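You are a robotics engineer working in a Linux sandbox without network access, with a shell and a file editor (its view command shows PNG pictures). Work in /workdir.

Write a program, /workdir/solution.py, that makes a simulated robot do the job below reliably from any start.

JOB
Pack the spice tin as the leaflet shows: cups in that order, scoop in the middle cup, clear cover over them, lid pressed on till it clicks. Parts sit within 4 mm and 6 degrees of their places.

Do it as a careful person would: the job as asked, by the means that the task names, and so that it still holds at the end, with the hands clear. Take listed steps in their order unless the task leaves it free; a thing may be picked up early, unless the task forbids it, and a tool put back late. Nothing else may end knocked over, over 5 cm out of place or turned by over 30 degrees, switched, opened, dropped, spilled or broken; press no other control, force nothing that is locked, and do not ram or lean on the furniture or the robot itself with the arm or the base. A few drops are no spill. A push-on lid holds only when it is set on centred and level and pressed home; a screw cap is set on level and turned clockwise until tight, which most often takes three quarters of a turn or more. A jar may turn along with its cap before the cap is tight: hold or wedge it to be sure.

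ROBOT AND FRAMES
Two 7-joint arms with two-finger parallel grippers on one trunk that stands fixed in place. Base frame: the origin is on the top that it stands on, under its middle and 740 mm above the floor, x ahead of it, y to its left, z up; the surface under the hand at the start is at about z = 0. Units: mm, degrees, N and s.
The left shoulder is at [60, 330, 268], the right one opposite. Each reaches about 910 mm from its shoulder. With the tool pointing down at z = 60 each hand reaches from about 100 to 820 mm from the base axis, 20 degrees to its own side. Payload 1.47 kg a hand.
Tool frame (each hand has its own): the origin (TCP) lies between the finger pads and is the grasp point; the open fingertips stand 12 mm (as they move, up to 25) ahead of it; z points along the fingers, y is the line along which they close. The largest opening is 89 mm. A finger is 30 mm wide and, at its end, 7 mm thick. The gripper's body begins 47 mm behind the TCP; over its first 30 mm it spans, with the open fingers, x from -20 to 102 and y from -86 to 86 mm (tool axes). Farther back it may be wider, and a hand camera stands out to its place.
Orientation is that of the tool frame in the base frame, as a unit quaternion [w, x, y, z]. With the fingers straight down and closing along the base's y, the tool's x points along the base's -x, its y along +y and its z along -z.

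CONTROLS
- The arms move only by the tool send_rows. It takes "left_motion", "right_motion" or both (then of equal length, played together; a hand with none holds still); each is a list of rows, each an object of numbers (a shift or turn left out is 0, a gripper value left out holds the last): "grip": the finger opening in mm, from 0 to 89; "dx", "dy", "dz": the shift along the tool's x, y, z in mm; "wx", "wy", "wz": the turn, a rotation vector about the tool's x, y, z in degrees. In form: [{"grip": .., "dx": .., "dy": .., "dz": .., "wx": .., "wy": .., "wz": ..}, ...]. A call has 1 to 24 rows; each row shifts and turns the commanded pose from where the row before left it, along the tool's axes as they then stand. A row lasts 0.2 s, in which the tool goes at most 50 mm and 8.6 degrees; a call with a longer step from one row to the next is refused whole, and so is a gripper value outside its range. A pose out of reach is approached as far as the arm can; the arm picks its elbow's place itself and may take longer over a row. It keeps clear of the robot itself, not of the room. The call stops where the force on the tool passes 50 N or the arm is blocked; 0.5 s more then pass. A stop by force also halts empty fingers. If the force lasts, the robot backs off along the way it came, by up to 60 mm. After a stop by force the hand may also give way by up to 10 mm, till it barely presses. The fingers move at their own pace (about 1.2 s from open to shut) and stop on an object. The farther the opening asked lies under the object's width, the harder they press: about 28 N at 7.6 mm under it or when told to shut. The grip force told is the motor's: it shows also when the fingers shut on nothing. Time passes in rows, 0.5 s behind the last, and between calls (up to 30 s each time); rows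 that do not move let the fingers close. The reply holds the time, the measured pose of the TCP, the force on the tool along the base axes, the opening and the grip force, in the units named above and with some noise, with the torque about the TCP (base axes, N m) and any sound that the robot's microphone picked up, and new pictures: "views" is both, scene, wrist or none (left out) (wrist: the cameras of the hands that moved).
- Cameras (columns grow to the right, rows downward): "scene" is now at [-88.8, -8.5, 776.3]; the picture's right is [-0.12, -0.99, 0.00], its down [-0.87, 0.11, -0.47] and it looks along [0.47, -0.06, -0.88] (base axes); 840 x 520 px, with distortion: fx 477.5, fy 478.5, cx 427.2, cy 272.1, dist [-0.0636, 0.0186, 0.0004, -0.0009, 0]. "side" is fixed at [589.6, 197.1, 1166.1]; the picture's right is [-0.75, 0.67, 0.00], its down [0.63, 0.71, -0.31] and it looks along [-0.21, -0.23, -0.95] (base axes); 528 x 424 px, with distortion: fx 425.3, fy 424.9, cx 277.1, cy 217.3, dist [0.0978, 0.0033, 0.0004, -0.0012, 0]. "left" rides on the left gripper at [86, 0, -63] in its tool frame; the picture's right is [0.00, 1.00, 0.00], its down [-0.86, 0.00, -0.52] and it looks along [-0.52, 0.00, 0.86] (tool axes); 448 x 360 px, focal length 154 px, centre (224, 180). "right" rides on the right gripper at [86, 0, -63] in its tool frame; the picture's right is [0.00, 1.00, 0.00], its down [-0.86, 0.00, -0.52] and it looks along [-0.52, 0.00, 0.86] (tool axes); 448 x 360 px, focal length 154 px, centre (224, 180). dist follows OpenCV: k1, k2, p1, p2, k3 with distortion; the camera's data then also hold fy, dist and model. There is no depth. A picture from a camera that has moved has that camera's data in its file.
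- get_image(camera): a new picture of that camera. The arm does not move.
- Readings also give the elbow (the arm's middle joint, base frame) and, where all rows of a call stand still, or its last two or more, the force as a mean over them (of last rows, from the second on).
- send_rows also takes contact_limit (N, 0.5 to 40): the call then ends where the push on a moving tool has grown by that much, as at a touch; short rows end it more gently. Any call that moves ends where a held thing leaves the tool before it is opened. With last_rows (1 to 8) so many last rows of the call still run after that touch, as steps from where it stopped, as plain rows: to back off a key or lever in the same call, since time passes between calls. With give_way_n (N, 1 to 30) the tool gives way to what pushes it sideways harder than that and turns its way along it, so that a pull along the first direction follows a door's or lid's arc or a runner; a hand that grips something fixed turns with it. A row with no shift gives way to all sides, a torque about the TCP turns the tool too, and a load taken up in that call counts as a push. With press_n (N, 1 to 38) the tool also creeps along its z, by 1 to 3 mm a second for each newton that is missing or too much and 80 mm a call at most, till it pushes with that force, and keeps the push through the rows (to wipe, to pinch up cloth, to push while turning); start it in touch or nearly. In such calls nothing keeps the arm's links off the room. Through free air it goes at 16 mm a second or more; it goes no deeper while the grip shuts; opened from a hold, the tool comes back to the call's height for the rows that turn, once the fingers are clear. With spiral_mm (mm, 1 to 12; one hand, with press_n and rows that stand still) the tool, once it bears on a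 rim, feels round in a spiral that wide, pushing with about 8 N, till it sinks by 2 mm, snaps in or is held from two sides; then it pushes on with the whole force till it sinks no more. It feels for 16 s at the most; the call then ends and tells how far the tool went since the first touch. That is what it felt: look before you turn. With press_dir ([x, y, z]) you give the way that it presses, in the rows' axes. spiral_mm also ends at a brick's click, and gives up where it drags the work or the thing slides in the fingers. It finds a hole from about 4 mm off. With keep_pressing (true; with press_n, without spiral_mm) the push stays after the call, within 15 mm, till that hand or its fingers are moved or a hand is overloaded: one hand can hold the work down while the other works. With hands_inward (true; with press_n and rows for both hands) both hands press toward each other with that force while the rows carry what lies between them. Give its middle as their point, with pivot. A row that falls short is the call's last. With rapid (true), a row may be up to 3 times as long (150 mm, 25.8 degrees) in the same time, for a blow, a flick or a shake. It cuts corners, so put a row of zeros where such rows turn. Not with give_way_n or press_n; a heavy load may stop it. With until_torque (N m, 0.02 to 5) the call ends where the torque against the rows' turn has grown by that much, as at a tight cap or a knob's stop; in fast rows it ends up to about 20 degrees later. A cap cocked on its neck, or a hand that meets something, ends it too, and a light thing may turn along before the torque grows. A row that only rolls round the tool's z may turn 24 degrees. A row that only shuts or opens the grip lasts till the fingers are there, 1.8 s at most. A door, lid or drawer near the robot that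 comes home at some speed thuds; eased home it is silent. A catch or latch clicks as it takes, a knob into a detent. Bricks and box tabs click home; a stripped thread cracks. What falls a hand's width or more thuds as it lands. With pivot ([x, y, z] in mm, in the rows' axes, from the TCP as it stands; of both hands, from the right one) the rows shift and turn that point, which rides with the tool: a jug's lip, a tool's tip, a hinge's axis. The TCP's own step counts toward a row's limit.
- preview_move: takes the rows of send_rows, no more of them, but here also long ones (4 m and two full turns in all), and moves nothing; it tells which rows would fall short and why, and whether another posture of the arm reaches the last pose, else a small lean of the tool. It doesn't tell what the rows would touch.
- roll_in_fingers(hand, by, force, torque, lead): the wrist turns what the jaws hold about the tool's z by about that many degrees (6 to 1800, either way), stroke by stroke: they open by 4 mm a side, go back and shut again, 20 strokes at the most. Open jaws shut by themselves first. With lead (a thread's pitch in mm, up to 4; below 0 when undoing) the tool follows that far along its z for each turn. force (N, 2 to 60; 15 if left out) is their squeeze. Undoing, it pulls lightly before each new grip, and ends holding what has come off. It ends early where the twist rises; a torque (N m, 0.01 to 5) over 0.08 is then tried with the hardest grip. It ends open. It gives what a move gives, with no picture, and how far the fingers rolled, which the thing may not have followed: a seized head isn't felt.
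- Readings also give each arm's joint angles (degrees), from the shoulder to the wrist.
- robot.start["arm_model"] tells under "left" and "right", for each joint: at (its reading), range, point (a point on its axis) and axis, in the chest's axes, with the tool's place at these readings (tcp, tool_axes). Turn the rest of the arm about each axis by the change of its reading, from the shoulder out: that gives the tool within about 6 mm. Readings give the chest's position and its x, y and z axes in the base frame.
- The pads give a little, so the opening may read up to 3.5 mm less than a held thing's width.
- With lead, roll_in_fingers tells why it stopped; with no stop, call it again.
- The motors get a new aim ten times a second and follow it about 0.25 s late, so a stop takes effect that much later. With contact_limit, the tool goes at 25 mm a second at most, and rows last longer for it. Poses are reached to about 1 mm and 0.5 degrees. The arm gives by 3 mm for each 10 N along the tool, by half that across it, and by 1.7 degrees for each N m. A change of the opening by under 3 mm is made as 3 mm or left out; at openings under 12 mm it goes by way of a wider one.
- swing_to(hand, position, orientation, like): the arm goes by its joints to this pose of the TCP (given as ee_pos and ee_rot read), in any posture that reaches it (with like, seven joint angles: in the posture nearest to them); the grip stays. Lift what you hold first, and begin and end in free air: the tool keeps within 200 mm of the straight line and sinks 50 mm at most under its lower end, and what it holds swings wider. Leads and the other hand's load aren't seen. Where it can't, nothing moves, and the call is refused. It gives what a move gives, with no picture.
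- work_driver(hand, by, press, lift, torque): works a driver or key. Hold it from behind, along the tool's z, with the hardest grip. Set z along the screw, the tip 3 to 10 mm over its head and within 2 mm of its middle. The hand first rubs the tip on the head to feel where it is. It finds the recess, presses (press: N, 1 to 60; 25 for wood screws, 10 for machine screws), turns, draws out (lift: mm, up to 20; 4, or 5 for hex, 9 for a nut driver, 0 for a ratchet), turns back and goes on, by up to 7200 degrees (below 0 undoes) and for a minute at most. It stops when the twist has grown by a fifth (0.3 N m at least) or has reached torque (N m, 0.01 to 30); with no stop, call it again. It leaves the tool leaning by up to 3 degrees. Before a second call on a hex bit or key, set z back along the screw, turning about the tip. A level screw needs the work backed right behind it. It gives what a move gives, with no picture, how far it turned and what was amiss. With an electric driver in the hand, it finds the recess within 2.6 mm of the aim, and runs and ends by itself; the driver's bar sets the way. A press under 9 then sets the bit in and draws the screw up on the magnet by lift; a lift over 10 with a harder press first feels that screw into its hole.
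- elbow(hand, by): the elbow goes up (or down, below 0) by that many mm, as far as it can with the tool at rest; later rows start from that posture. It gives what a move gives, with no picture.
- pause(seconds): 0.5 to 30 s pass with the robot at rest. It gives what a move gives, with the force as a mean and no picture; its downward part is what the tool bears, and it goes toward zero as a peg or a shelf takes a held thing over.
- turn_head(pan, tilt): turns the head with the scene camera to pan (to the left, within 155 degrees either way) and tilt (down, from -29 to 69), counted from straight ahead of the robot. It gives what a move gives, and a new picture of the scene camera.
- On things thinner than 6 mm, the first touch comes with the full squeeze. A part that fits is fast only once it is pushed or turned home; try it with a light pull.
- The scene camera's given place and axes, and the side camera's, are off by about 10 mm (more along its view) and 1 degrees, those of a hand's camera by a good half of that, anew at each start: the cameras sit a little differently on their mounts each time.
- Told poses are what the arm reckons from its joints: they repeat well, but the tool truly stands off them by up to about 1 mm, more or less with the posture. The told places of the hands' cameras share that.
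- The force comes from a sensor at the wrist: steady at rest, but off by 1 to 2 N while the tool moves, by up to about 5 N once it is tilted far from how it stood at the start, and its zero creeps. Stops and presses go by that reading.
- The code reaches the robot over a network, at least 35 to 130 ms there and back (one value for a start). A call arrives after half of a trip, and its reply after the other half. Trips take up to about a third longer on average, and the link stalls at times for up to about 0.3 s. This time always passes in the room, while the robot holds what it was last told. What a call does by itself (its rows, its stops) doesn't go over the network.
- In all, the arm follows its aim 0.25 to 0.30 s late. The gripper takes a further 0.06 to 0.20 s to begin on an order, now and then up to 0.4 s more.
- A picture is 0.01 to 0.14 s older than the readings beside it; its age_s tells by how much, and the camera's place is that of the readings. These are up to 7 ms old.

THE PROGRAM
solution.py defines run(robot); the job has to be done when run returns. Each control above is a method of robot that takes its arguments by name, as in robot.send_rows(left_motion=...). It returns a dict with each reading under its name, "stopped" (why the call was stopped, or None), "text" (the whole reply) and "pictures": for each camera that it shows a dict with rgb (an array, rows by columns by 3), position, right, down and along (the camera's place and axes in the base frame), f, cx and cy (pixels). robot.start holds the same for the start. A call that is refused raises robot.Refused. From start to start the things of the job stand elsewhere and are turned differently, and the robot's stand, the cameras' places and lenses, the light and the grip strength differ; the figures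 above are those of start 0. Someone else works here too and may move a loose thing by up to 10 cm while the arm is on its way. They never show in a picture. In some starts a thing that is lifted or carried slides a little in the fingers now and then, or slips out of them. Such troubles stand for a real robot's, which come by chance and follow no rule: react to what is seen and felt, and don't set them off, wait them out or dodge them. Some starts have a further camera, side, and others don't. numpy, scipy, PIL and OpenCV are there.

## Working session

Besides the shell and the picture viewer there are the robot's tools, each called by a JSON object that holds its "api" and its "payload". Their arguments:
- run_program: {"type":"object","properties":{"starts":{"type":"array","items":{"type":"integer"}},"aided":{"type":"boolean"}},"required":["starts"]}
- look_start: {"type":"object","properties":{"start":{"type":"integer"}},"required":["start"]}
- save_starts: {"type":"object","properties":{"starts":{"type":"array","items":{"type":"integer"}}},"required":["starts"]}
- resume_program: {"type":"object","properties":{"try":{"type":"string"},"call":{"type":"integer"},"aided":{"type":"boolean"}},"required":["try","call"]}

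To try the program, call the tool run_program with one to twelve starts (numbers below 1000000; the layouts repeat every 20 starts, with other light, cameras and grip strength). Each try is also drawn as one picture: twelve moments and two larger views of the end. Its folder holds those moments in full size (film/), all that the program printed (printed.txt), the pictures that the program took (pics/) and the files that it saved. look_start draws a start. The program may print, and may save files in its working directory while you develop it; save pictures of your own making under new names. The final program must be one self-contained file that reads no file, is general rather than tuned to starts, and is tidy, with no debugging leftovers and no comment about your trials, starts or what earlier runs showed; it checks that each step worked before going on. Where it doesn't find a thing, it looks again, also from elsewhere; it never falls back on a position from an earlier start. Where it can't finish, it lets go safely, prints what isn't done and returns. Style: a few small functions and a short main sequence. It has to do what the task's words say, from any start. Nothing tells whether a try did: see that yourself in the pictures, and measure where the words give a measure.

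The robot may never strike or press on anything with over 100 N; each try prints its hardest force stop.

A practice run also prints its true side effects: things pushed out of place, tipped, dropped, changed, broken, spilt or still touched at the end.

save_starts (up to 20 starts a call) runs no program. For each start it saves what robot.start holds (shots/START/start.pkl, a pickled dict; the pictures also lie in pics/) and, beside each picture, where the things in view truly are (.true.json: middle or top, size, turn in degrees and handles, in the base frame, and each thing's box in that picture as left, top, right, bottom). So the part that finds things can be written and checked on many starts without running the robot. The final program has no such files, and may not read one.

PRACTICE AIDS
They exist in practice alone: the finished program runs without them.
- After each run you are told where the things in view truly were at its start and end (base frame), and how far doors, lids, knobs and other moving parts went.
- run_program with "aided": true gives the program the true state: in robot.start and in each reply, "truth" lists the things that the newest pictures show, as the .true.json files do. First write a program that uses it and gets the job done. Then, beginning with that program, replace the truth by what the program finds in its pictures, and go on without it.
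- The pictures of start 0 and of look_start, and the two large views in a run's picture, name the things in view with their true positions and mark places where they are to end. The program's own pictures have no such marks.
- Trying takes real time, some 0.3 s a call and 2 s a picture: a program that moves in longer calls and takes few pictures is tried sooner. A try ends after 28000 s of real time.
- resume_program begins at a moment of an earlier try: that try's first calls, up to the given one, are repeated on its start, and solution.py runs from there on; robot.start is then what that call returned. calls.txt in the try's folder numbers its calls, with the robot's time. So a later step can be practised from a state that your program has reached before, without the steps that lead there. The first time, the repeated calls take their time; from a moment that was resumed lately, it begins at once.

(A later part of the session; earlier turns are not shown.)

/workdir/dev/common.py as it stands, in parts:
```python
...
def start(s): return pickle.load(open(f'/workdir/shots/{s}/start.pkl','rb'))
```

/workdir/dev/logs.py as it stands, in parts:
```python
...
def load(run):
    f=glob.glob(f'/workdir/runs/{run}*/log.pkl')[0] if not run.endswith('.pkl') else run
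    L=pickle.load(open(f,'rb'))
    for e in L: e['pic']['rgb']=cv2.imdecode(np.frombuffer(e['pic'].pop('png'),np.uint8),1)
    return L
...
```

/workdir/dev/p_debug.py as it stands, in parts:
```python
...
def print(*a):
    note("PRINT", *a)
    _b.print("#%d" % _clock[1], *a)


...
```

```bash
cd /workdir && sed -n 62,76p runs/015_start33/notes.txt | cut -c1-200; sed -n 100,112p runs/015_start33/calls.txt | cut -c1-400; python - <<'E'
import pickle,numpy as np
L=pickle.load(open('runs/015_start33/log.pkl','rb'))
for e in L:
    if 98<=e['call']<=125: 
        s=e['state']; print(e['call'],e['tag'],s['right_ee_pos'],s['right_joint angles'],s['right_elbow'])
L=pickle.load(open('runs/015_start30/log.pkl','rb'))
for e in L:
    if 274<=e['call']<=300: 
        s=e['state']; print(e['call'],e['tag'],s['right_ee_pos'],s['right_joint angles'],s['right_elbow'])
E
```

```text
 123.5 #95   tin tin (array([1.3, 0.2, 0. , 0. ]), array([0.7, 0.7, 0. , 0. ])) 0
 123.5 #95 sight fennel True [358.3   8.5   4.    0. ] err [2.3 1.5 0.  0. ] tilt 3 off place [-1.2 -1.   0.   0. ]
 124.7 #96   follow left [358.8   8.8 150.   60.    0. ]  miss [-0.4 -0.1 -0.2] 87.6
 129.3 #98   follow left [250. 620. 380.  90.   0.]  miss [1.3 0.5 0.1] 87.6
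 133.7 #100   follow right [ 124.8 -135.5  137.3  -45.     0. ]  miss [-0.9 -0.6 -2.1] 88.8
 133.7 #101 sight cumin True [ 116.3 -173.3    0.     0. ] err [ 3.3 -1.3  0.   0. ] tilt 0
 133.7 #102 PLAN cumin right 55.5 [ 116.3 -173.3   53.7    0.     0. ] [330.8  59.2 111.7  -0.    0. ] packs
 136.5 #104   follow right [ 116.3 -173.3  113.7    0.     0. ]  miss [ 0.   0.  -0.4] 70.8
 136.5 #105 sight cumin True [ 116.5 -172.7    0.     0. ] err [ 3.5 -0.7  0.   0. ] tilt 0
 138.6 #107   follow right [ 116.5 -172.7   78.7    0.     0. ] FAILED miss [-0.1 -0.3 34.8] 70.8
 138.6 #107 PRINT Trying again, as the right hand did not get through.
 140.7 #109   grip 80.8 80.8
 141.8 #110   follow right [ 116.4 -173.   120.     0.     0. ]  miss [0.3 0.4 0.3] 80.8
 143.1 #112   follow right [ 129.3 -137.1  137.3    0.     0. ]  miss [ 0.3  0.6 -0.3] 88.1
 143.1 #113 sight cumin True [ 116.8 -172.     0.     0. ] err [3.8 0.  0.  0. ] tilt 0
100 133.7 s send_rows
101 133.8 s get_image
102 134.0 s preview_move
103 134.1 s preview_move
104 136.5 s send_rows
105 136.6 s get_image
106 137.6 s send_rows
107 138.6 s send_rows
108 139.7 s send_rows
109 140.7 s send_rows
110 141.8 s send_rows
111 141.9 s preview_move
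112 143.1 s send_rows
101 find cumin [123.9, -136.1, 135.2] [45.0, -60.3, 29.8, 172.3, 27.7, 67.1, 94.2] [-121.9, -475.9, 452.9]
105 aim cumin [116.3, -173.3, 113.3] [54.0, -72.3, 22.3, 181.4, 22.8, 70.9, 53.3] [-111.9, -531.9, 403.0]
113 find cumin [129.6, -136.5, 137.0] [48.9, -57.5, 23.7, 172.3, 22.0, 64.9, 52.4] [-100.9, -483.1, 465.9]
117 aim cumin [116.5, -172.5, 113.4] [53.0, -72.5, 23.8, 181.2, 24.2, 71.1, 52.2] [-116.2, -528.9, 402.1]
125 find cumin [129.9, -136.7, 137.4] [47.6, -58.1, 24.9, 172.2, 23.1, 65.4, 50.6] [-106.9, -480.2, 462.9]
274 find turmeric [323.7, -59.6, 137.9] [101.8, -17.2, -55.3, 143.1, -19.1, 48.7, -89.4] [114.1, -377.9, 556.9]
277 find scoop [260.3, -290.3, 136.8] [50.5, -68.0, -41.5, 170.8, -39.3, 74.9, -75.9] [-76.8, -551.0, 413.9]
281 aim scoop [171.7, -319.3, 110.0] [13.2, -61.8, -20.1, 177.6, -11.0, 80.1, 26.4] [-165.0, -400.9, 450.0]
289 find scoop [264.1, -311.6, 137.2] [17.5, -55.5, -13.9, 172.9, -13.0, 62.6, 32.9] [-138.9, -406.0, 476.0]
293 aim scoop [172.2, -319.2, 109.6] [12.5, -61.4, -19.7, 177.6, -10.5, 79.8, 25.9] [-163.9, -398.1, 452.2]
```

```bash
cd /workdir && grep -n "scoop" runs/015_start32/notes.txt | cut -c1-200 | head -40; grep -n -A6 "PLAN scoop" runs/015_start32/notes.txt | cut -c1-200 | head -40; cat dev/vis.py dev/logs.py
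```

```text
25:  83.3 #63 SEARCH {'lentil': 13, 'fennel': 4, 'cumin': 5, 'urad': 5, 'mustard': 10, 'chilli': 14, 'turmeric': 11, 'scoop': 3, 'cover': 2, 'lid': 10}
205: 342.2 #266 sight scoop True [ 253.3 -284.1    0.   118.2] err [ 0.7 -2.4  0.  -2.8] tilt 0
206: 342.2 #267 PLAN scoop right 19.6 [ 249.1 -276.2   31.   -61.8    0. ] [338.9   9.2  89.   90.    0. ] packs
208: 344.5 #270 sight scoop True [ 253.2 -281.8    0.   120.5] err [ 0.6 -0.   0.  -0.5] tilt 0
210: 345.9 #272 sight scoop True [ 252.6 -281.1    0.   119.4] err [-0.   0.6  0.  -1.6] tilt 0
212: 348.3 #274 PRINT Trying again, as the fingers meet something beside the scoop.
216: 353.9 #280 sight scoop True [ 254.7 -283.7    0.   121.2] err [ 2.1 -2.   0.   0.2] tilt 0
217: 353.9 #281 PLAN scoop right 19.6 [ 250.1 -276.    31.   -58.8    0. ] [338.9   9.2  89.   90.    0. ] packs
219: 355.4 #284 sight scoop True [ 253.3 -281.7    0.   120.1] err [ 0.7  0.   0.  -0.9] tilt 0
221: 356.8 #286 sight scoop True [ 253.3 -281.5    0.   120.5] err [ 0.7  0.2  0.  -0.5] tilt 0
223: 359.2 #288 PRINT Trying again, as the fingers meet something beside the scoop.
227: 365.2 #294 sight scoop True [ 254.3 -280.9    0.   122.8] err [1.7 0.8 0.  1.8] tilt 0
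228: 365.2 #295 PLAN scoop right 19.6 [ 249.5 -273.4   31.   -57.2    0. ] [338.9   9.2  89.   90.    0. ] packs
230: 366.8 #298 sight scoop True [ 253.7 -281.3    0.   121.8] err [1.  0.4 0.  0.8] tilt 0
232: 368.2 #300 sight scoop True [ 253.9 -280.4    0.   123.3] err [1.2 1.3 0.  2.3] tilt 0
234: 370.4 #302 PRINT Trying again, as the fingers meet something beside the scoop.
238: 375.8 #308 sight scoop True [ 253.9 -280.4    0.   123. ] err [1.3 1.3 0.  2. ] tilt 0
239: 375.8 #309 PLAN scoop right 19.6 [ 249.  -272.9   31.   -57.     0. ] [338.9   9.2  89.   90.    0. ] packs
241: 377.8 #312 sight scoop True [ 253.4 -281.6    0.   120.7] err [ 0.8  0.1  0.  -0.3] tilt 0
243: 379.2 #314 sight scoop True [ 252.4 -281.5    0.   118.4] err [-0.3  0.2  0.  -2.6] tilt 0
245: 381.4 #316 PRINT Trying again, as the fingers meet something beside the scoop.
249: 387.3 #322 sight scoop True [ 254.1 -280.9    0.   124.5] err [1.5 0.8 0.  3.5] tilt 0
250: 387.3 #323 PLAN scoop right 19.6 [ 249.  -273.5   31.   -55.5    0. ] [338.9   9.2  89.   90.    0. ] packs
252: 389.4 #326 sight scoop True [ 253.4 -280.7    0.   122.4] err [0.8 1.  0.  1.4] tilt 0
254: 390.8 #328 sight scoop True [ 253.1 -281.4    0.   120.4] err [ 0.5  0.3  0.  -0.6] tilt 0
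260: 403.6 #335   held scoop (array([-0.4,  0.3, -0.5,  2. ]), array([-1. ,  0.3,  0. ,  3. ])) 0
263: 404.8 #337   held scoop (array([-0.9,  5.8, -0.5, -2.2]), array([-0.6,  6. ,  0. , -1.2])) 0
266: 405.9 #339   held scoop (array([-0.5,  4. , -0.3,  1.6]), array([-0.6,  4. ,  0. ,  3.4])) 1
269: 407.0 #341   held scoop (array([-2.3, -0.3, -0.4,  5.6]), array([-1.8, -0.2,  0. ,  6. ])) 1
271: 408.2 #342 PRINT Trying again, as the scoop does not come over its place.
274: 423.5 #349 lower scoop -5 -0.07 [-0.5, 0.2, 0.0] [-0.03, -0.1, 0.0]
282: 435.1 #360 sight scoop True [ 255.7 -280.7    0.   123.7] err [2.  0.9 0.  1.7] tilt 0
283: 435.1 #361 PLAN scoop right 19.6 [ 250.7 -273.2   31.   -56.3    0. ] [339.1   9.4  89.   90.    0. ] packs
285: 437.2 #364 sight scoop True [ 255.2 -281.6    0.   121.4] err [ 1.4  0.   0.  -0.6] tilt 0
287: 438.5 #366 sight scoop True [ 253.7 -281.     0.   118.4] err [-0.1  0.6  0.  -3.6] tilt 0
293: 450.9 #373   held scoop (array([-0.9,  0.2,  0.1,  2.6]), array([-1.1,  1.6,  0. ,  5.6])) 1
296: 452.0 #375   held scoop (array([-1.3,  2.1,  0. ,  3. ]), array([-1.5,  3.1,  0. ,  6.7])) 1
298: 456.6 #377 lower scoop 25.0 29.91 [-0.4, 0.2, 0.0] [-0.03, -0.09, 0.0]
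303: 462.9 #383 sight scoop True [338.1  17.   30.  -98.6] err [ 0.3  1.   0.  -3.6] tilt 0 off place [-0.2 -1.7  0.  -8.6]
306: 464.3 #386 sight scoop True [337.9  17.   30.  -98.6] err [ 0.1  1.   0.  -3.6] tilt 0 off place [-0.4 -1.8  0.  -8.6]
206: 342.2 #267 PLAN scoop right 19.6 [ 249.1 -276.2   31.   -61.8    0. ] [338.9   9.2  89.   90.    0. ] packs
207- 344.5 #269   follow right [ 249.1 -276.2  110.   -61.8    0. ]  miss [ 0.7  0.  -0.2] 35.5
208- 344.5 #270 sight scoop True [ 253.2 -281.8    0.   120.5] err [ 0.6 -0.   0.  -0.5] tilt 0
209- 345.9 #271   follow right [ 248.6 -274.    75.   -59.5    0. ]  miss [-0.8 -0.2  0.4] 35.5
210- 345.9 #272 sight scoop True [ 252.6 -281.1    0.   119.4] err [-0.   0.6  0.  -1.6] tilt 0
211- 348.3 #274   follow right [ 248.2 -273.3   31.   -60.6    0. ] FAILED miss [ 0.4 -0.8 34.1] 35.5
212- 348.3 #274 PRINT Trying again, as the fingers meet something beside the scoop.
--
217: 353.9 #281 PLAN scoop right 19.6 [ 250.1 -276.    31.   -58.8    0. ] [338.9   9.2  89.   90.    0. ] packs
218- 355.4 #283   follow right [ 250.1 -276.   110.   -58.8    0. ]  miss [-0.8  0.3 -0.3] 36.3
219- 355.4 #284 sight scoop True [ 253.3 -281.7    0.   120.1] err [ 0.7  0.   0.  -0.9] tilt 0
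220- 356.8 #285   follow right [ 248.8 -273.9   75.   -59.9    0. ]  miss [-0.  -0.4 -0.1] 36.3
221- 356.8 #286 sight scoop True [ 253.3 -281.5    0.   120.5] err [ 0.7  0.2  0.  -0.5] tilt 0
222- 359.2 #288   follow right [ 248.8 -273.8   31.   -59.5    0. ] FAILED miss [ 0.7  0.5 34.7] 36.3
223- 359.2 #288 PRINT Trying again, as the fingers meet something beside the scoop.
--
228: 365.2 #295 PLAN scoop right 19.6 [ 249.5 -273.4   31.   -57.2    0. ] [338.9   9.2  89.   90.    0. ] packs
229- 366.8 #297   follow right [ 249.5 -273.4  110.   -57.2    0. ]  miss [-0.4 -0.2 -0.7] 35.9
230- 366.8 #298 sight scoop True [ 253.7 -281.3    0.   121.8] err [1.  0.4 0.  0.8] tilt 0
231- 368.2 #299   follow right [ 248.9 -273.7   75.   -58.2    0. ]  miss [-0.   0.7  0.5] 35.9
232- 368.2 #300 sight scoop True [ 253.9 -280.4    0.   123.3] err [1.2 1.3 0.  2.3] tilt 0
233- 370.4 #302   follow right [ 248.9 -272.8   31.   -56.7    0. ] FAILED miss [ 0.2 -1.3 37.7] 35.9
234- 370.4 #302 PRINT Trying again, as the fingers meet something beside the scoop.
--
239: 375.8 #309 PLAN scoop right 19.6 [ 249.  -272.9   31.   -57.     0. ] [338.9   9.2  89.   90.    0. ] packs
240- 377.8 #311   follow right [ 249.  -272.9  110.   -57.     0. ]  miss [-0.3 -0.2  0. ] 35.9
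241- 377.8 #312 sight scoop True [ 253.4 -281.6    0.   120.7] err [ 0.8  0.1  0.  -0.3] tilt 0
242- 379.2 #313   follow right [ 248.8 -273.9   75.   -59.3    0. ]  miss [ 0.2  0.3 -0.5] 35.9
243- 379.2 #314 sight scoop True [ 252.4 -281.5    0.   118.4] err [-0.3  0.2  0.  -2.6] tilt 0
244- 381.4 #316   follow right [ 248.1 -273.6   31.   -61.6    0. ] FAILED miss [ 0.6 -0.2 39.2] 35.9
245- 381.4 #316 PRINT Trying again, as the fingers meet something beside the scoop.
--
250: 387.3 #323 PLAN scoop right 19.6 [ 249.  -273.5   31.   -55.5    0. ] [338.9   9.2  89.   90.    0. ] packs
251- 389.4 #325   follow right [ 249.  -273.5  110.   -55.5    0. ]  miss [-0.  -0.1  0.4] 36.3
252- 389.4 #326 sight scoop True [ 253.4 -280.7    0.   122.4] err [0.8 1.  0.  1.4] tilt 0
253- 390.8 #327   follow right [ 248.6 -273.1   75.   -57.6    0. ]  miss [-0.7  0.2 -0.1] 36.3
254- 390.8 #328 sight scoop True [ 253.1 -281.4    0.   120.4] err [ 0.5  0.3  0.  -0.6] tilt 0
255- 394.1 #329   follow right [ 248.6 -273.7   31.   -59.6    0. ]  miss [0.4 1.  0.2] 36.3
256- 395.5 #330   grip 7.6 19.6
--
import sys,glob,os; sys.path.insert(0,'/workdir/dev')
import data as _d
from data import load,mont,NAMES
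exec(open('/workdir/dev/p_head.py').read()+open('/workdir/dev/p_see.py').read())
np.set_printoptions(suppress=True,precision=2,linewidth=170)
def runs(*pats):
    for pat in pats:
      for d in sorted(glob.glob('/workdir/runs/'+pat)):
        b=os.path.basename(d)
        if not os.path.exists(d+'/log.pkl'): continue
        if b<'013': yield from _d.runs(b); continue
        L=load(d+'/log.pkl'); T={}
        for e in L:
            T.update(e['truth']); e['T']={k:T[v] for k,v in NAMES.items() if v in T}; e['T']['leaflet']=T.get('leaflet'); e['mount']=e['used']; e['run']=b
        yield b,L
def tspot(t,name): 
    return np.array([*(t['centre'][:2]-(9*heading(t['yaw']) if name=='scoop' else 0*heading(0))),t['foot_top_z'][0],t['yaw'] if name=='scoop' else 0.])
def view(e): return View(e['pic'],e['mount'][:6])
def tyaw(e): return Rotation.from_quat(np.roll(e['state'][e['cam']+'_ee_rot'],-1)).as_euler('ZYX',degrees=True)[0]
def px(v,P):
    q=(P-v.position)@v.axes; return q[:,:2]/q[:,2:]*v.picture['f']+[v.picture['cx'],v.picture['cy']]
def crop(e,v,P,k,size=240,marks=()):
    c=px(v,np.array([P[:3]]))[0]; s=size/(2*k)
    M=np.array([[-s,0,size/2+s*c[0]],[0,-s,size/2+s*c[1]]]); im=cv2.warpAffine(np.ascontiguousarray(e['pic']['rgb'][:,:,::-1]),M,(size,size),flags=cv2.INTER_CUBIC)
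    for Q,col in marks:
        for u in px(v,Q): cv2.circle(im,tuple(int(round(x)) for x in M@[*u,1]),1,col,-1)
    return im
import pickle,glob,cv2,numpy as np,sys
def load(run):
    f=glob.glob(f'/workdir/runs/{run}*/log.pkl')[0] if not run.endswith('.pkl') else run
    L=pickle.load(open(f,'rb'))
    for e in L: e['pic']['rgb']=cv2.imdecode(np.frombuffer(e['pic'].pop('png'),np.uint8),1)
    return L
def mont(ims,cols,out,sc=1,labels=None):
    ims=[cv2.resize(np.ascontiguousarray(i),None,fx=sc,fy=sc,interpolation=cv2.INTER_CUBIC if sc>=1 else cv2.INTER_AREA) for i in ims]
    if labels:
        for i,l in zip(ims,labels): cv2.putText(i,l,(3,14),0,0.45,(0,255,255),1)
    H=max(i.shape[0] for i in ims);W=max(i.shape[1] for i in ims)
    ims=[cv2.copyMakeBorder(i,0,H-i.shape[0],0,W-i.shape[1],0) for i in ims]
    while len(ims)%cols: ims.append(ims[0]*0)
    cv2.imwrite(out,np.vstack([np.hstack(ims[i:i+cols]) for i in range(0,len(ims),cols)]))
if __name__=='__main__':
    # logs.py run scale cols call,call,...|tagprefix
    L=load(sys.argv[1])
    if len(sys.argv)==2: print([(e['call'],e['tag'],e['cam'][0]) for e in L]); sys.exit()
    sel=sys.argv[4].split(',')
    E=[e for e in L if str(e['call']) in sel or any(not s.isdigit() and e['tag'].startswith(s) for s in sel)]
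    mont([e['pic']['rgb'][::-1,::-1,::-1] if e['cam']!='scene' else e['pic']['rgb'][:,:,::-1] for e in E],int(sys.argv[3]),'/workdir/view/a.png',float(sys.argv[2]),['%d %s'%(e['call'],e['tag']) for e in E])
```

```bash
cd /workdir && python - <<'E'
import pickle,numpy as np,glob
s=pickle.load(open('shots/0/start.pkl','rb'))
for k,v in s['arm_model']['right'].items(): print(k,v)
E
cat dev/build.sh; cat dev/ed.py
cat > dev/x_reach.py <<'E'
def run(robot):
    def show(tag, r):
        print(tag, r.get("right_ee_pos"), r.get("right_joint angles"), r.get("right_elbow"), r.get("stopped"))
        print("   ", r["text"][:60].replace("\n", " | "), "...", [l for l in r["text"].split("\n") if ":" not in l[:26]])
    print(robot.preview_move(right_motion=[{"dz": 17.5}, {"dz": 17.5}, {}])["text"])
    print(robot.preview_move(right_motion=[{"dz": 60}])["text"])
    r = robot.send_rows(right_motion=[{"dz": 17.5}, {"dz": 17.5}, {}]); print(r["text"])
    show("still", robot.send_rows(right_motion=[{}, {}, {}]))
    print(robot.preview_move(right_motion=[{"dz": 5}] * 7)["text"])
    show("slow", robot.send_rows(right_motion=[{"dz": 5}] * 7))
    show("slow", robot.send_rows(right_motion=[{"dz": -10}] * 4))
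    show("elbow", robot.elbow(hand="right", by=60))
    show("slow", robot.send_rows(right_motion=[{"dz": 10}] * 6))
    show("elbow", robot.elbow(hand="right", by=-100))
    show("slow", robot.send_rows(right_motion=[{"dz": 5}] * 4))
E
cp dev/x_reach.py solution.py
```

```text
at [-56.53, -36.55, 39.28, 134.72, 22.84, 76.22, 151.03]
range [[-175.0, 175.0], [-116.0, 118.0], [-175.0, 175.0], [-3.0, 181.0], [-175.0, 175.0], [-95.0, 178.0], [-175.0, 175.0]]
point [[60.0, -330.0, 0.0], [60.0, -330.0, 0.0], [-36.2, -184.4, 235.4], [9.5, -193.4, 259.6], [330.1, -336.2, 247.6], [330.1, -336.2, 247.6], [396.6, -373.0, 150.6]]
axis [[0.0, 0.0, 1.0], [0.8342, 0.5515, 0.0], [-0.3284, 0.4968, 0.8034], [0.3652, 0.8512, -0.377], [0.85, -0.47, -0.2378], [0.4839, 0.8751, -0.0001], [0.0003, -0.0003, -1.0]]
slides [False, False, False, False, False, False, False]
tcp [396.7, -373.1, 0.8]
tool_axes [[-1.0, -0.0005, -0.0003], [-0.0005, 1.0, -0.0003], [0.0003, -0.0003, -1.0]]
#!/bin/bash
cd /workdir/dev
cat p_head.py p_see.py p_arm.py p_plan.py p_find.py p_task.py > ../solution.py
[ "$1" = debug ] && cat p_debug.py >> ../solution.py
python -c "exec(open('/workdir/solution.py').read())" && wc -l ../solution.py
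def sub(f,a,b):
    s=open(f).read(); assert s.count(a)==1,(f,a,s.count(a)); open(f,'w').write(s.replace(a,b))
def block(f,a,b,new):
    s=open(f).read(); i=s.index(a); j=s.index(b,i+1) if b else len(s); open(f,'w').write(s[:i]+new+s[j:])
```

{"api": "resume_program", "payload": {"try": "015_start33", "call": 105, "aided": true}}

```text
start 33: the program ran to its end; ended at 148 s after 11 calls; force stops 0; side effects: none; picture: runs/016_start33/film.png
truly, at the start (base frame, mm): round spice tin middle [387.0, 59.0, 24.0], turned 13.0 degrees; turmeric cup middle [128.0, 26.0, 20.0], turned 133.0 degrees; chilli powder cup middle [283.0, 305.0, 20.0], turned -82.0 degrees; mustard seed cup middle [425.0, -256.0, 20.0], turned 22.0 degrees; urad dal cup middle [119.0, 241.0, 20.0], turned 163.0 degrees; cumin seed cup middle [113.0, -172.0, 20.0], turned -161.0 degrees; fennel seed cup middle [490.0, 273.0, 20.0], turned 152.0 degrees; red lentil cup middle [209.0, 136.0, 20.0], turned 120.0 degrees; brass spice scoop middle [189.0, -170.0, 6.0], turned 25.0 degrees; clear inner cover middle [380.0, 501.0, 8.0], turned -126.0 degrees; spice tin lid middle [352.0, -471.0, 24.0], turned -98.0 degrees; leaflet middle [646.0, -25.0, 133.0], turned -88.0 degrees
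truly, at the end (base frame, mm): round spice tin middle [387.0, 59.0, 24.0], turned 13.0 degrees; turmeric cup middle [128.0, 26.0, 20.0], turned 133.0 degrees; chilli powder cup middle [283.0, 305.0, 20.0], turned -82.0 degrees; mustard seed cup middle [425.0, -256.0, 20.0], turned 22.0 degrees; urad dal cup middle [119.0, 241.0, 20.0], turned 163.0 degrees; cumin seed cup middle [113.0, -172.0, 20.0], turned -161.0 degrees; fennel seed cup middle [356.0, 7.0, 25.0], turned 153.0 degrees; red lentil cup middle [417.0, 8.0, 24.0], turned 180.0 degrees; brass spice scoop middle [189.0, -170.0, 6.0], turned 25.0 degrees; clear inner cover middle [380.0, 501.0, 8.0], turned -126.0 degrees; spice tin lid middle [352.0, -471.0, 24.0], turned -98.0 degrees
ce: [0.0, 0.3, 0.3]
right_torque: [-0.05, 0.0, 0.03]
right_width: 70.8
right_grip_force: 0.1
right_joint angles: [54.0, -72.3, 22.3, 181.3, 22.7, 70.8, 53.4]
right_elbow: [-112.1, -531.9, 403.9]
right hand out of reach, approached as far as the arm can: row 1 (row 1: the arm would meet the robot's body; short by 17.0 mm and 0.0 degrees)
right joints allow a turn about the tool's z of: [10.0, -230.0]
chest position: [0.2, -0.1, 268.0]
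chest axes: [[1.0, 0.0, 0.0], [0.0, 1.0, 0.0], [0.0, 0.0, 1.0]]
head pan, tilt: [-1.8, 61.6]
still [116.5, -173.2, 113.5] [54.0, -72.3, 22.3, 181.3, 22.7, 70.8, 53.4] [-112.1, -531.9, 403.9] None
    t: 138.9 | left_ee_pos: [251.6, 620.2, 380.0] | left_ee_rot: [-0 ... ["right joints allow a turn about the tool's z of: [10.0, -230.0]"]
right hand would fall short: row 1, 2, 3, 4, 5, 6, 7 (row 1: the arm would meet the robot's body; short by 4.0 mm and 0.0 degrees; another posture of the arm reaches the last pose)
slow [116.5, -173.2, 113.6] [53.7, -72.2, 22.6, 181.2, 22.9, 70.9, 53.2] [-111.9, -531.0, 404.1] None
    t: 140.1 | left_ee_pos: [251.8, 620.2, 380.0] | left_ee_rot: [-0 ... ["right hand out of reach, approached as far as the arm can: row 1 (row 1: the arm would meet the robot's body; short by 4.0 mm and 0.0 degrees)", "right joints allow a turn about the tool's z of: [0.0, -230.0]"]
slow [117.0, -172.9, 153.0] [50.8, -73.9, 19.6, 175.2, 19.2, 78.4, 52.5] [-123.0, -526.0, 397.2] None
    t: 141.5 | left_ee_pos: [251.7, 620.2, 380.1] | left_ee_rot: [-0 ... ["right joints allow a turn about the tool's z of: [90.0, -230.0]"]
elbow [117.0, -172.6, 153.2] [66.3, -71.2, 3.9, 175.9, 3.9, 75.1, 66.6] [-48.0, -567.0, 411.8] None
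    t: 142.7 | left_ee_pos: [251.7, 620.2, 380.0] | left_ee_rot: [-0 ... ['right hand out of reach, approached as far as the arm can: row 1']
slow [116.3, -172.4, 93.4] [103.5, -81.0, -49.1, 181.1, -49.1, 80.0, 104.4] [164.9, -596.9, 348.0] None
    t: 144.8 | left_ee_pos: [251.6, 620.3, 380.0] | left_ee_rot: [-0 ... ["right joints allow a turn about the tool's z of: [70.0, -220.0]"]
elbow [117.1, -172.6, 93.5] [116.7, -98.3, -61.3, 178.8, -61.5, 98.6, 115.8] [233.0, -571.1, 251.0] None
    t: 146.0 | left_ee_pos: [251.6, 620.3, 380.0] | left_ee_rot: [-0 ... []
slow [116.3, -173.0, 73.5] [113.8, -96.7, -68.1, 180.8, -68.0, 96.4, 114.6] [223.0, -579.0, 252.9] None
    t: 147.5 | left_ee_pos: [251.7, 620.2, 380.0] | left_ee_rot: [-0 ... ["right joints allow a turn about the tool's z of: [60.0, -230.0]"]
```

```bash
cd /workdir && head -30 runs/016_start33/printed.txt | cut -c1-300
```

```text
right hand would fall short: row 1, 2 (row 1: the arm would meet the robot's body; short by 17.0 mm and 0.0 degrees; another posture of the arm reaches the last pose)
right hand would fall short: row 1 (row 1: the arm would meet the robot's body; short by 60.0 mm and 0.0 degrees; another posture of the arm reaches the last pose)
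t: 137.7
left_ee_pos: [251.6, 620.2, 380.0]
left_ee_rot: [-0.001, 0.709, 0.705, -0.002]
left_ft_force: [-0.2, -0.1, 0.4]
left_torque: [0.03, -0.02, 0.0]
left_width: 87.6
left_grip_force: 0.1
left_joint angles: [-136.1, 65.7, 134.6, 109.8, -47.0, 117.9, 84.5]
left_elbow: [-96.3, 532.0, 422.0]
right_ee_pos: [116.5, -173.2, 113.5]
right_ee_rot: [-0.002, 1.0, 0.0, 0.0]
right_ft_force: [0.0, 0.3, 0.3]
right_torque: [-0.05, 0.0, 0.03]
right_width: 70.8
right_grip_force: 0.1
right_joint angles: [54.0, -72.3, 22.3, 181.3, 22.7, 70.8, 53.4]
right_elbow: [-112.1, -531.9, 403.9]
right hand out of reach, approached as far as the arm can: row 1 (row 1: the arm would meet the robot's body; short by 17.0 mm and 0.0 degrees)
right joints allow a turn about the tool's z of: [10.0, -230.0]
chest position: [0.2, -0.1, 268.0]
chest axes: [[1.0, 0.0, 0.0], [0.0, 1.0, 0.0], [0.0, 0.0, 1.0]]
head pan, tilt: [-1.8, 61.6]
still [116.5, -173.2, 113.5] [54.0, -72.3, 22.3, 181.3, 22.7, 70.8, 53.4] [-112.1, -531.9, 403.9] None
    t: 138.9 | left_ee_pos: [251.6, 620.2, 380.0] | left_ee_rot: [-0 ... ["right joints allow a turn about the tool's z of: [10.0, -230.0]"]
right hand would fall short: row 1, 2, 3, 4, 5, 6, 7 (row 1: the arm would meet the robot's body; short by 4.0 mm and 0.0 degrees; another posture of the arm reaches the last pose)
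slow [116.5, -173.2, 113.6] [53.7, -72.2, 22.6, 181.2, 22.9, 70.9, 53.2] [-111.9, -531.0, 404.1] None
    t: 140.1 | left_ee_pos: [251.8, 620.2, 380.0] | left_ee_rot: [-0 ... ["right hand out of reach, approached as far as the arm can: row 1 (row 1: the arm would meet the robot's body; short by 4.0 mm and 0.0 degrees)", "right joints allow a turn about the tool's z of: [0.0, -230.0]"]
slow [117.0, -172.9, 153.0] [50.8, -73.9, 19.6, 175.2, 19.2, 78.4, 52.5] [-123.0, -526.0, 397.2] None
```

```bash
cd /workdir/dev && python logs.py 015_start34 1.5 2 243,245,253,286 && sed -n 245,254p ../runs/015_start34/calls.txt; grep -n "#24[5-9]\|#25[0-3]" ../runs/015_start34/notes.txt | cut -c1-200; python - <<'E'
import sys; sys.path.insert(0,'/workdir/dev')
from data import *
L=load('015_start34')
for e in L:
    if e['call'] in (245,253,286):
        for k in ('turmeric cup','brass spice scoop'): print(e['call'],e['truth'].get(k))
E
```

```text
245 304.2 s get_image
246 307.8 s send_rows
247 309.0 s send_rows
248 310.1 s send_rows
249 311.2 s send_rows
250 313.1 s send_rows
251 313.2 s preview_move
252 315.1 s send_rows
253 315.2 s get_image
254 316.5 s send_rows
197: 304.0 #245   tin tin (array([-1.1,  0.1,  0. ,  0. ]), array([-0.1, -0.1,  0. ,  0. ])) 0
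198: 304.0 #245   held scoop (array([-0.5,  0.1, -0.3,  2. ]), array([-0.6, -0.3,  0. ,  3.7])) 0
199: 309.0 #247   follow right [ 351.9 -219.6   55.6   86.3    0. ] FAILED miss [0.5 0.1 5. ] 19.5
200: 309.0 #247 lower scoop 25.0 30.0 [0.0, 0.4, 0.5] [-0.08, 0.01, 0.0]
201: 310.1 #248   grip 22.7 22.3
202: 313.1 #250   follow right [ 352.4 -219.6  110.    86.2    0.2]  miss [-0.4  0.4 -0.3] 22.3
203: 315.1 #252   follow right [ 351.9 -210.9  137.3   86.2    0. ]  miss [ 0.5 -0.6  0.7] 88.0
204: 315.1 #253   tin tin (array([-1.1,  0.7,  0. ,  0. ]), array([0. , 0.6, 0. , 0. ])) 0
205: 315.1 #253 FALLEN scoop False [ 351.9 -210.9   30.   -90. ] [ 361.5 -238.2   19.  -120. ] 51
206: 315.1 #253 sight scoop False [ 351.9 -210.9   30.   -90. ] err [-9.6 27.3 11.  30. ] tilt 51 off place [ 0.  -0.6  0.   0. ]
245 {'name': 'turmeric cup', 'centre': [353.0, -220.0, 24.0], 'size': [56.0, 55.0, 40.0], 'yaw': 26.0, 'tilt': 0, 'foot_top_z': [4.0, 44.0]}
245 {'name': 'brass spice scoop', 'centre': [352.0, -220.0, 64.0], 'size': [38.0, 20.0, 11.0], 'yaw': -92.0, 'tilt': 0, 'foot_top_z': [59.0, 70.0]}
253 {'name': 'turmeric cup', 'centre': [354.0, -220.0, 41.0], 'size': [56.0, 55.0, 40.0], 'yaw': 36.0, 'tilt': 51, 'foot_top_z': [2.0, 79.0]}
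253 {'name': 'brass spice scoop', 'centre': [357.0, -246.0, 35.0], 'size': [38.0, 20.0, 11.0], 'yaw': -120.0, 'tilt': 51, 'foot_top_z': [19.0, 51.0]}
286 {'name': 'turmeric cup', 'centre': [354.0, -220.0, 41.0], 'size': [56.0, 55.0, 40.0], 'yaw': 36.0, 'tilt': 51, 'foot_top_z': [2.0, 79.0]}
286 {'name': 'brass spice scoop', 'centre': [357.0, -246.0, 35.0], 'size': [38.0, 20.0, 11.0], 'yaw': -120.0, 'tilt': 51, 'foot_top_z': [19.0, 51.0]}
```

View /workdir/view/a.png

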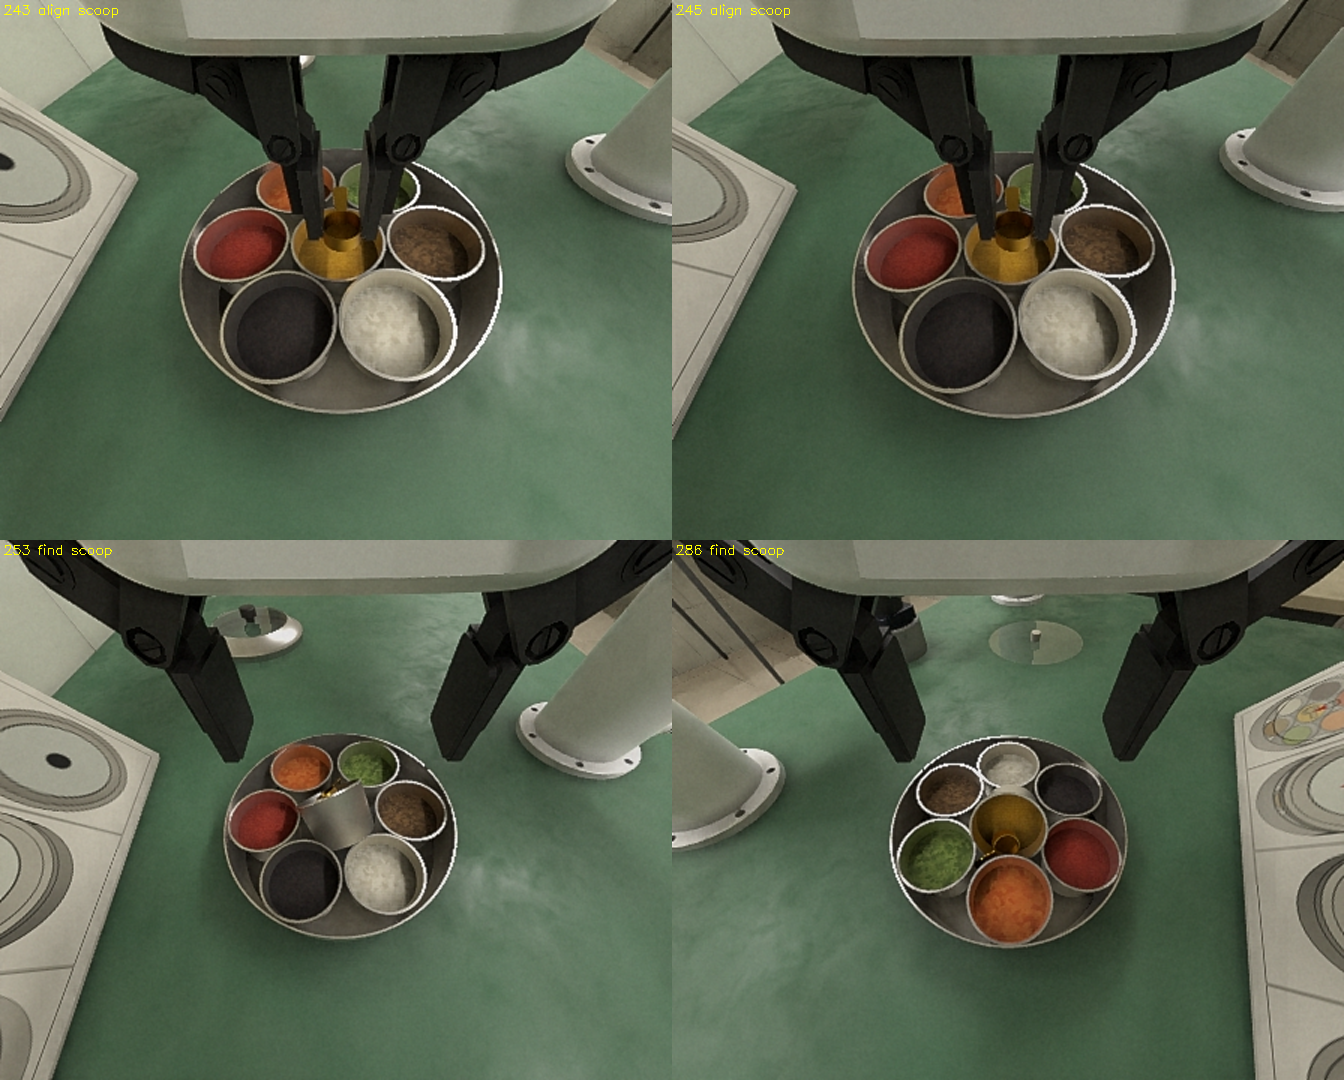

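```bash
cd /workdir && cat > dev/x_rel.py <<'E'
def run(robot):
    def show(tag, r):
        T = {t["name"]: t for t in r.get("truth", [])}
        print(tag, r["t"], r.get("right_ee_pos"), r["right_ft_force"], r["right_torque"], r["right_width"], r["right_grip_force"], r.get("stopped"), r.get("heard"),
              [(T[k]["centre"], T[k]["tilt"]) for k in ("turmeric cup", "brass spice scoop") if k in T])
    show("img", robot.get_image(camera="right"))
    show("open", robot.send_rows(right_motion=[{"grip": 22.7}], views="wrist"))
    show("still", robot.send_rows(right_motion=[{}, {}], views="wrist"))
    for k in range(4):
        show("up", robot.send_rows(right_motion=[{"dz": -9}], views="wrist"))
E
cp dev/x_rel.py solution.py
```

```text
(no output)
```

{"api": "resume_program", "payload": {"try": "015_start34", "call": 247, "aided": true}}

```text
start 34: the program crashed; ended at 309 s after 1 calls; force stops 0; side effects: dabba scoop is still touched; picture: runs/017_start34/film.png
truly, at the start (base frame, mm): round spice tin middle [353.0, -220.0, 24.0], turned -88.0 degrees; turmeric cup middle [411.0, -383.0, 20.0], turned 25.0 degrees; chilli powder cup middle [468.0, -17.0, 20.0], turned -97.0 degrees; mustard seed cup middle [299.0, -406.0, 20.0], turned -177.0 degrees; urad dal cup middle [183.0, -80.0, 20.0], turned 140.0 degrees; cumin seed cup middle [141.0, -174.0, 20.0], turned 1.0 degrees; fennel seed cup middle [343.0, -42.0, 20.0], turned -153.0 degrees; red lentil cup middle [345.0, 139.0, 20.0], turned -43.0 degrees; brass spice scoop middle [267.0, -565.0, 6.0], turned 180.0 degrees; clear inner cover middle [197.0, 149.0, 8.0], turned -177.0 degrees; spice tin lid middle [483.0, -641.0, 24.0], turned -60.0 degrees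; leaflet middle [636.0, -121.0, 133.0], turned -85.0 degrees
truly, at the end (base frame, mm): round spice tin middle [353.0, -220.0, 24.0], turned -88.0 degrees; turmeric cup middle [353.0, -220.0, 24.0], turned 26.0 degrees; chilli powder cup middle [411.0, -220.0, 24.0], turned -67.0 degrees; mustard seed cup middle [382.0, -171.0, 24.0], turned -175.0 degrees; urad dal cup middle [325.0, -172.0, 24.0], turned 124.0 degrees; cumin seed cup middle [296.0, -220.0, 24.0], turned -1.0 degrees; fennel seed cup middle [325.0, -270.0, 24.0], turned -152.0 degrees; red lentil cup middle [383.0, -271.0, 24.0], turned -43.0 degrees; brass spice scoop middle [353.0, -220.0, 36.0], turned -92.0 degrees; clear inner cover middle [197.0, 149.0, 8.0], turned -177.0 degrees; spice tin lid middle [483.0, -641.0, 24.0], turned -60.0 degrees; leaflet middle [636.0, -121.0, 133.0], turned -85.0 degrees
Traceback (most recent call last):
  File "solution.py", line 6, in run
    show("img", robot.get_image(camera="right"))
    ~~~~^^^^^^^^^^^^^^^^^^^^^^^^^^^^^^^^^^^^^^^^
  File "solution.py", line 4, in show
    print(tag, r["t"], r.get("right_ee_pos"), r["right_ft_force"], r["right_torque"], r["right_width"], r["right_grip_force"], r.get("stopped"), r.get("heard"),
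               ~^^^^^
KeyError: 't'
```

```bash
cd /workdir && sed -i '/show("img"/d' dev/x_rel.py && cp dev/x_rel.py solution.py
```

```text
(no output)
```

{"api": "resume_program", "payload": {"try": "015_start34", "call": 247, "aided": true}}

```text
start 34: the program ran to its end; ended at 315 s after 6 calls; force stops 0; side effects: dabba turmeric is still touched; picture: runs/018_start34/film.png
truly, at the start (base frame, mm): round spice tin middle [353.0, -220.0, 24.0], turned -88.0 degrees; turmeric cup middle [411.0, -383.0, 20.0], turned 25.0 degrees; chilli powder cup middle [468.0, -17.0, 20.0], turned -97.0 degrees; mustard seed cup middle [299.0, -406.0, 20.0], turned -177.0 degrees; urad dal cup middle [183.0, -80.0, 20.0], turned 140.0 degrees; cumin seed cup middle [141.0, -174.0, 20.0], turned 1.0 degrees; fennel seed cup middle [343.0, -42.0, 20.0], turned -153.0 degrees; red lentil cup middle [345.0, 139.0, 20.0], turned -43.0 degrees; brass spice scoop middle [267.0, -565.0, 6.0], turned 180.0 degrees; clear inner cover middle [197.0, 149.0, 8.0], turned -177.0 degrees; spice tin lid middle [483.0, -641.0, 24.0], turned -60.0 degrees; leaflet middle [636.0, -121.0, 133.0], turned -85.0 degrees
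truly, at the end (base frame, mm): round spice tin middle [353.0, -220.0, 24.0], turned -88.0 degrees; turmeric cup middle [352.0, -220.0, 60.0], turned 26.0 degrees; chilli powder cup middle [411.0, -220.0, 24.0], turned -67.0 degrees; mustard seed cup middle [382.0, -171.0, 24.0], turned -175.0 degrees; urad dal cup middle [325.0, -172.0, 24.0], turned 124.0 degrees; cumin seed cup middle [296.0, -220.0, 24.0], turned -1.0 degrees; fennel seed cup middle [325.0, -270.0, 24.0], turned -152.0 degrees; red lentil cup middle [383.0, -271.0, 24.0], turned -43.0 degrees; brass spice scoop middle [352.0, -220.0, 72.0], turned -92.0 degrees; clear inner cover middle [197.0, 149.0, 8.0], turned -177.0 degrees; spice tin lid middle [483.0, -641.0, 24.0], turned -60.0 degrees; leaflet middle [636.0, -121.0, 133.0], turned -85.0 degrees
open 310.1 [352.4, -219.3, 60.6] [0.4, 0.5, 0.3] [-0.11, 0.07, 0.0] 22.3 0.1 None None [([353.0, -220.0, 24.0], 1), ([352.0, -220.0, 36.0], 1)]
still 311.2 [352.4, -219.3, 60.6] [0.5, 0.7, 0.4] [-0.13, 0.08, 0.01] 22.3 0.1 None None [([353.0, -220.0, 24.0], 1), ([352.0, -220.0, 36.0], 1)]
up 312.1 [352.0, -219.4, 69.0] [0.1, 0.8, -0.5] [-0.12, 0.0, 0.0] 22.3 0.0 None None [([353.0, -220.0, 33.0], 1), ([352.0, -220.0, 44.0], 1)]
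up 312.9 [352.0, -219.5, 78.0] [0.2, 0.9, -0.6] [-0.13, 0.04, 0.0] 22.3 0.0 None None [([352.0, -220.0, 42.0], 1), ([352.0, -220.0, 53.0], 1)]
up 313.9 [351.8, -219.7, 87.3] [0.3, 0.6, -0.5] [-0.09, 0.03, 0.0] 22.3 0.0 None None [([353.0, -220.0, 51.0], 1), ([352.0, -220.0, 63.0], 1)]
up 314.7 [351.8, -219.4, 96.6] [0.2, 0.6, -0.5] [-0.1, 0.04, 0.01] 22.3 0.1 None None [([352.0, -220.0, 60.0], 1), ([352.0, -220.0, 72.0], 1)]
```

```bash
cd /workdir && cat runs/018_start34/printed.txt; ls runs/018_start34/pics
```

```text
open 310.1 [352.4, -219.3, 60.6] [0.4, 0.5, 0.3] [-0.11, 0.07, 0.0] 22.3 0.1 None None [([353.0, -220.0, 24.0], 1), ([352.0, -220.0, 36.0], 1)]
still 311.2 [352.4, -219.3, 60.6] [0.5, 0.7, 0.4] [-0.13, 0.08, 0.01] 22.3 0.1 None None [([353.0, -220.0, 24.0], 1), ([352.0, -220.0, 36.0], 1)]
up 312.1 [352.0, -219.4, 69.0] [0.1, 0.8, -0.5] [-0.12, 0.0, 0.0] 22.3 0.0 None None [([353.0, -220.0, 33.0], 1), ([352.0, -220.0, 44.0], 1)]
up 312.9 [352.0, -219.5, 78.0] [0.2, 0.9, -0.6] [-0.13, 0.04, 0.0] 22.3 0.0 None None [([352.0, -220.0, 42.0], 1), ([352.0, -220.0, 53.0], 1)]
up 313.9 [351.8, -219.7, 87.3] [0.3, 0.6, -0.5] [-0.09, 0.03, 0.0] 22.3 0.0 None None [([353.0, -220.0, 51.0], 1), ([352.0, -220.0, 63.0], 1)]
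up 314.7 [351.8, -219.4, 96.6] [0.2, 0.6, -0.5] [-0.1, 0.04, 0.01] 22.3 0.1 None None [([352.0, -220.0, 60.0], 1), ([352.0, -220.0, 72.0], 1)]
284_right.json
284_right.png
285_right.json
285_right.png
286_right.json
286_right.png
287_right.json
287_right.png
288_right.json
288_right.png
289_right.json
289_right.png
```

```bash
cd /workdir && cat > dev/x_rel.py <<'E'
def run(robot):
    def show(tag, r):
        T = {t["name"]: t for t in r.get("truth", [])}
        print(tag, r.get("right_ee_pos"), r["right_ft_force"], r["right_width"], r["right_grip_force"], r.get("stopped"), r.get("heard"),
              [(T[k]["centre"], T[k]["yaw"], T[k]["tilt"]) for k in ("turmeric cup", "brass spice scoop") if k in T])
    S = lambda rows, **k: robot.send_rows(right_motion=rows, **k)
    for w in (20, 20.6, 21.2, 21.8, 22.4):
        show("open %.1f" % w, S([{"grip": w}]))
        show("   up", S([{"dz": -2}, {"dz": -2}], views="wrist"))
        S([{"dz": 2}, {"dz": 2}])
        S([{"grip": 7.6}])
    for up in (2, 4, 6, 8.5):
        S([{"dz": -up}])
        show("drop %.1f" % up, S([{"grip": 22.7}]))
        show("   up", S([{"dz": -2}, {"dz": -2}], views="wrist"))
        S([{"dz": 2}, {"dz": 2}, {"dz": up / 2}, {"dz": up / 2}])
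        show("   regrip", S([{"grip": 7.6}]))
E
cp dev/x_rel.py solution.py
```

```text
(no output)
```

{"api": "resume_program", "payload": {"try": "015_start34", "call": 247, "aided": true}}

```text
start 34: the program ran to its end; ended at 359 s after 40 calls; force stops 0; side effects: dabba scoop is still touched; picture: runs/019_start34/film.png
truly, at the start (base frame, mm): round spice tin middle [353.0, -220.0, 24.0], turned -88.0 degrees; turmeric cup middle [411.0, -383.0, 20.0], turned 25.0 degrees; chilli powder cup middle [468.0, -17.0, 20.0], turned -97.0 degrees; mustard seed cup middle [299.0, -406.0, 20.0], turned -177.0 degrees; urad dal cup middle [183.0, -80.0, 20.0], turned 140.0 degrees; cumin seed cup middle [141.0, -174.0, 20.0], turned 1.0 degrees; fennel seed cup middle [343.0, -42.0, 20.0], turned -153.0 degrees; red lentil cup middle [345.0, 139.0, 20.0], turned -43.0 degrees; brass spice scoop middle [267.0, -565.0, 6.0], turned 180.0 degrees; clear inner cover middle [197.0, 149.0, 8.0], turned -177.0 degrees; spice tin lid middle [483.0, -641.0, 24.0], turned -60.0 degrees; leaflet middle [636.0, -121.0, 133.0], turned -85.0 degrees
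truly, at the end (base frame, mm): round spice tin middle [353.0, -220.0, 24.0], turned -88.0 degrees; turmeric cup middle [352.0, -220.0, 24.0], turned 25.0 degrees; chilli powder cup middle [411.0, -220.0, 24.0], turned -67.0 degrees; mustard seed cup middle [382.0, -171.0, 24.0], turned -175.0 degrees; urad dal cup middle [325.0, -172.0, 24.0], turned 124.0 degrees; cumin seed cup middle [296.0, -220.0, 24.0], turned -1.0 degrees; fennel seed cup middle [325.0, -270.0, 24.0], turned -152.0 degrees; red lentil cup middle [383.0, -271.0, 24.0], turned -43.0 degrees; brass spice scoop middle [353.0, -215.0, 36.0], turned -87.0 degrees; clear inner cover middle [197.0, 149.0, 8.0], turned -177.0 degrees; spice tin lid middle [483.0, -641.0, 24.0], turned -60.0 degrees; leaflet middle [636.0, -121.0, 133.0], turned -85.0 degrees
.0, 24.0], 26.0, 0), ([352.0, -220.0, 39.0], -93.0, 0)]
open 21.2 [351.9, -219.5, 60.9] [0.5, 0.5, 0.3] 21.1 0.0 None None [([353.0, -220.0, 24.0], 26.0, 0), ([352.0, -220.0, 36.0], -93.0, 0)]
   up [351.5, -219.6, 64.1] [0.2, 0.9, 0.1] 21.1 0.1 None None [([353.0, -220.0, 24.0], 26.0, 0), ([352.0, -220.0, 36.0], -93.0, 0)]
open 21.8 [352.1, -219.8, 60.4] [0.5, 0.4, 0.3] 22.0 0.0 None None [([352.0, -220.0, 24.0], 25.0, 0), ([352.0, -220.0, 36.0], -93.0, 0)]
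   up [351.9, -219.7, 64.7] [-0.1, 0.6, 0.1] 22.3 0.1 None None [([352.0, -220.0, 24.0], 25.0, 0), ([352.0, -220.0, 36.0], -93.0, 0)]
open 22.4 [352.2, -219.6, 60.5] [0.4, 0.8, 0.3] 22.0 0.1 None None [([352.0, -220.0, 24.0], 25.0, 0), ([352.0, -220.0, 36.0], -93.0, 0)]
   up [351.9, -219.3, 64.8] [0.2, 0.9, -0.2] 22.0 0.1 None None [([352.0, -220.0, 24.0], 25.0, 0), ([352.0, -220.0, 36.0], -93.0, 0)]
drop 2.0 [352.3, -219.4, 62.6] [0.2, 0.8, 0.2] 22.0 0.0 None None [([352.0, -220.0, 24.0], 25.0, 0), ([352.0, -220.0, 36.0], -93.0, 0)]
   up [352.1, -219.3, 66.2] [0.3, 0.9, -0.1] 22.0 0.0 None None [([352.0, -220.0, 24.0], 25.0, 0), ([352.0, -220.0, 36.0], -93.0, 0)]
   regrip [352.3, -219.5, 61.0] [0.0, 0.9, 0.7] 19.5 27.9 None None [([352.0, -220.0, 24.0], 25.0, 0), ([353.0, -220.0, 36.0], -93.0, 0)]
drop 4.0 [352.3, -219.6, 64.4] [0.1, 0.8, 0.2] 22.0 0.1 None None [([352.0, -220.0, 24.0], 25.0, 0), ([353.0, -219.0, 36.0], -93.0, 0)]
   up [352.4, -219.4, 68.7] [0.2, 0.9, 0.1] 22.0 0.0 None None [([352.0, -220.0, 24.0], 25.0, 0), ([353.0, -219.0, 36.0], -93.0, 0)]
   regrip [352.3, -219.3, 60.7] [0.2, 1.0, 0.1] 19.5 27.6 None None [([352.0, -220.0, 24.0], 25.0, 0), ([353.0, -219.0, 36.0], -92.0, 0)]
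drop 6.0 [352.0, -219.2, 66.9] [0.4, 0.6, -0.1] 22.0 0.0 None None [([352.0, -220.0, 24.0], 25.0, 0), ([354.0, -216.0, 36.0], -90.0, 0)]
   up [351.9, -219.3, 70.1] [0.5, 0.8, -0.1] 22.0 0.0 None None [([352.0, -220.0, 24.0], 25.0, 0), ([354.0, -216.0, 36.0], -90.0, 0)]
   regrip [352.3, -219.4, 60.7] [0.3, 0.8, 0.4] 19.5 27.0 None None [([352.0, -220.0, 24.0], 25.0, 0), ([353.0, -216.0, 36.0], -89.0, 0)]
drop 8.5 [352.0, -219.3, 69.1] [0.4, 0.6, 0.2] 23.2 0.0 None None [([352.0, -220.0, 24.0], 25.0, 0), ([354.0, -215.0, 36.0], -87.0, 0)]
   up [351.8, -219.2, 73.3] [-0.1, 0.7, 0.1] 23.2 0.1 None None [([352.0, -220.0, 24.0], 25.0, 0), ([354.0, -215.0, 36.0], -87.0, 0)]
   regrip [352.0, -219.5, 60.6] [0.4, 0.9, 0.4] 19.2 27.2 None None [([352.0, -220.0, 24.0], 25.0, 0), ([353.0, -215.0, 36.0], -87.0, 0)]
```

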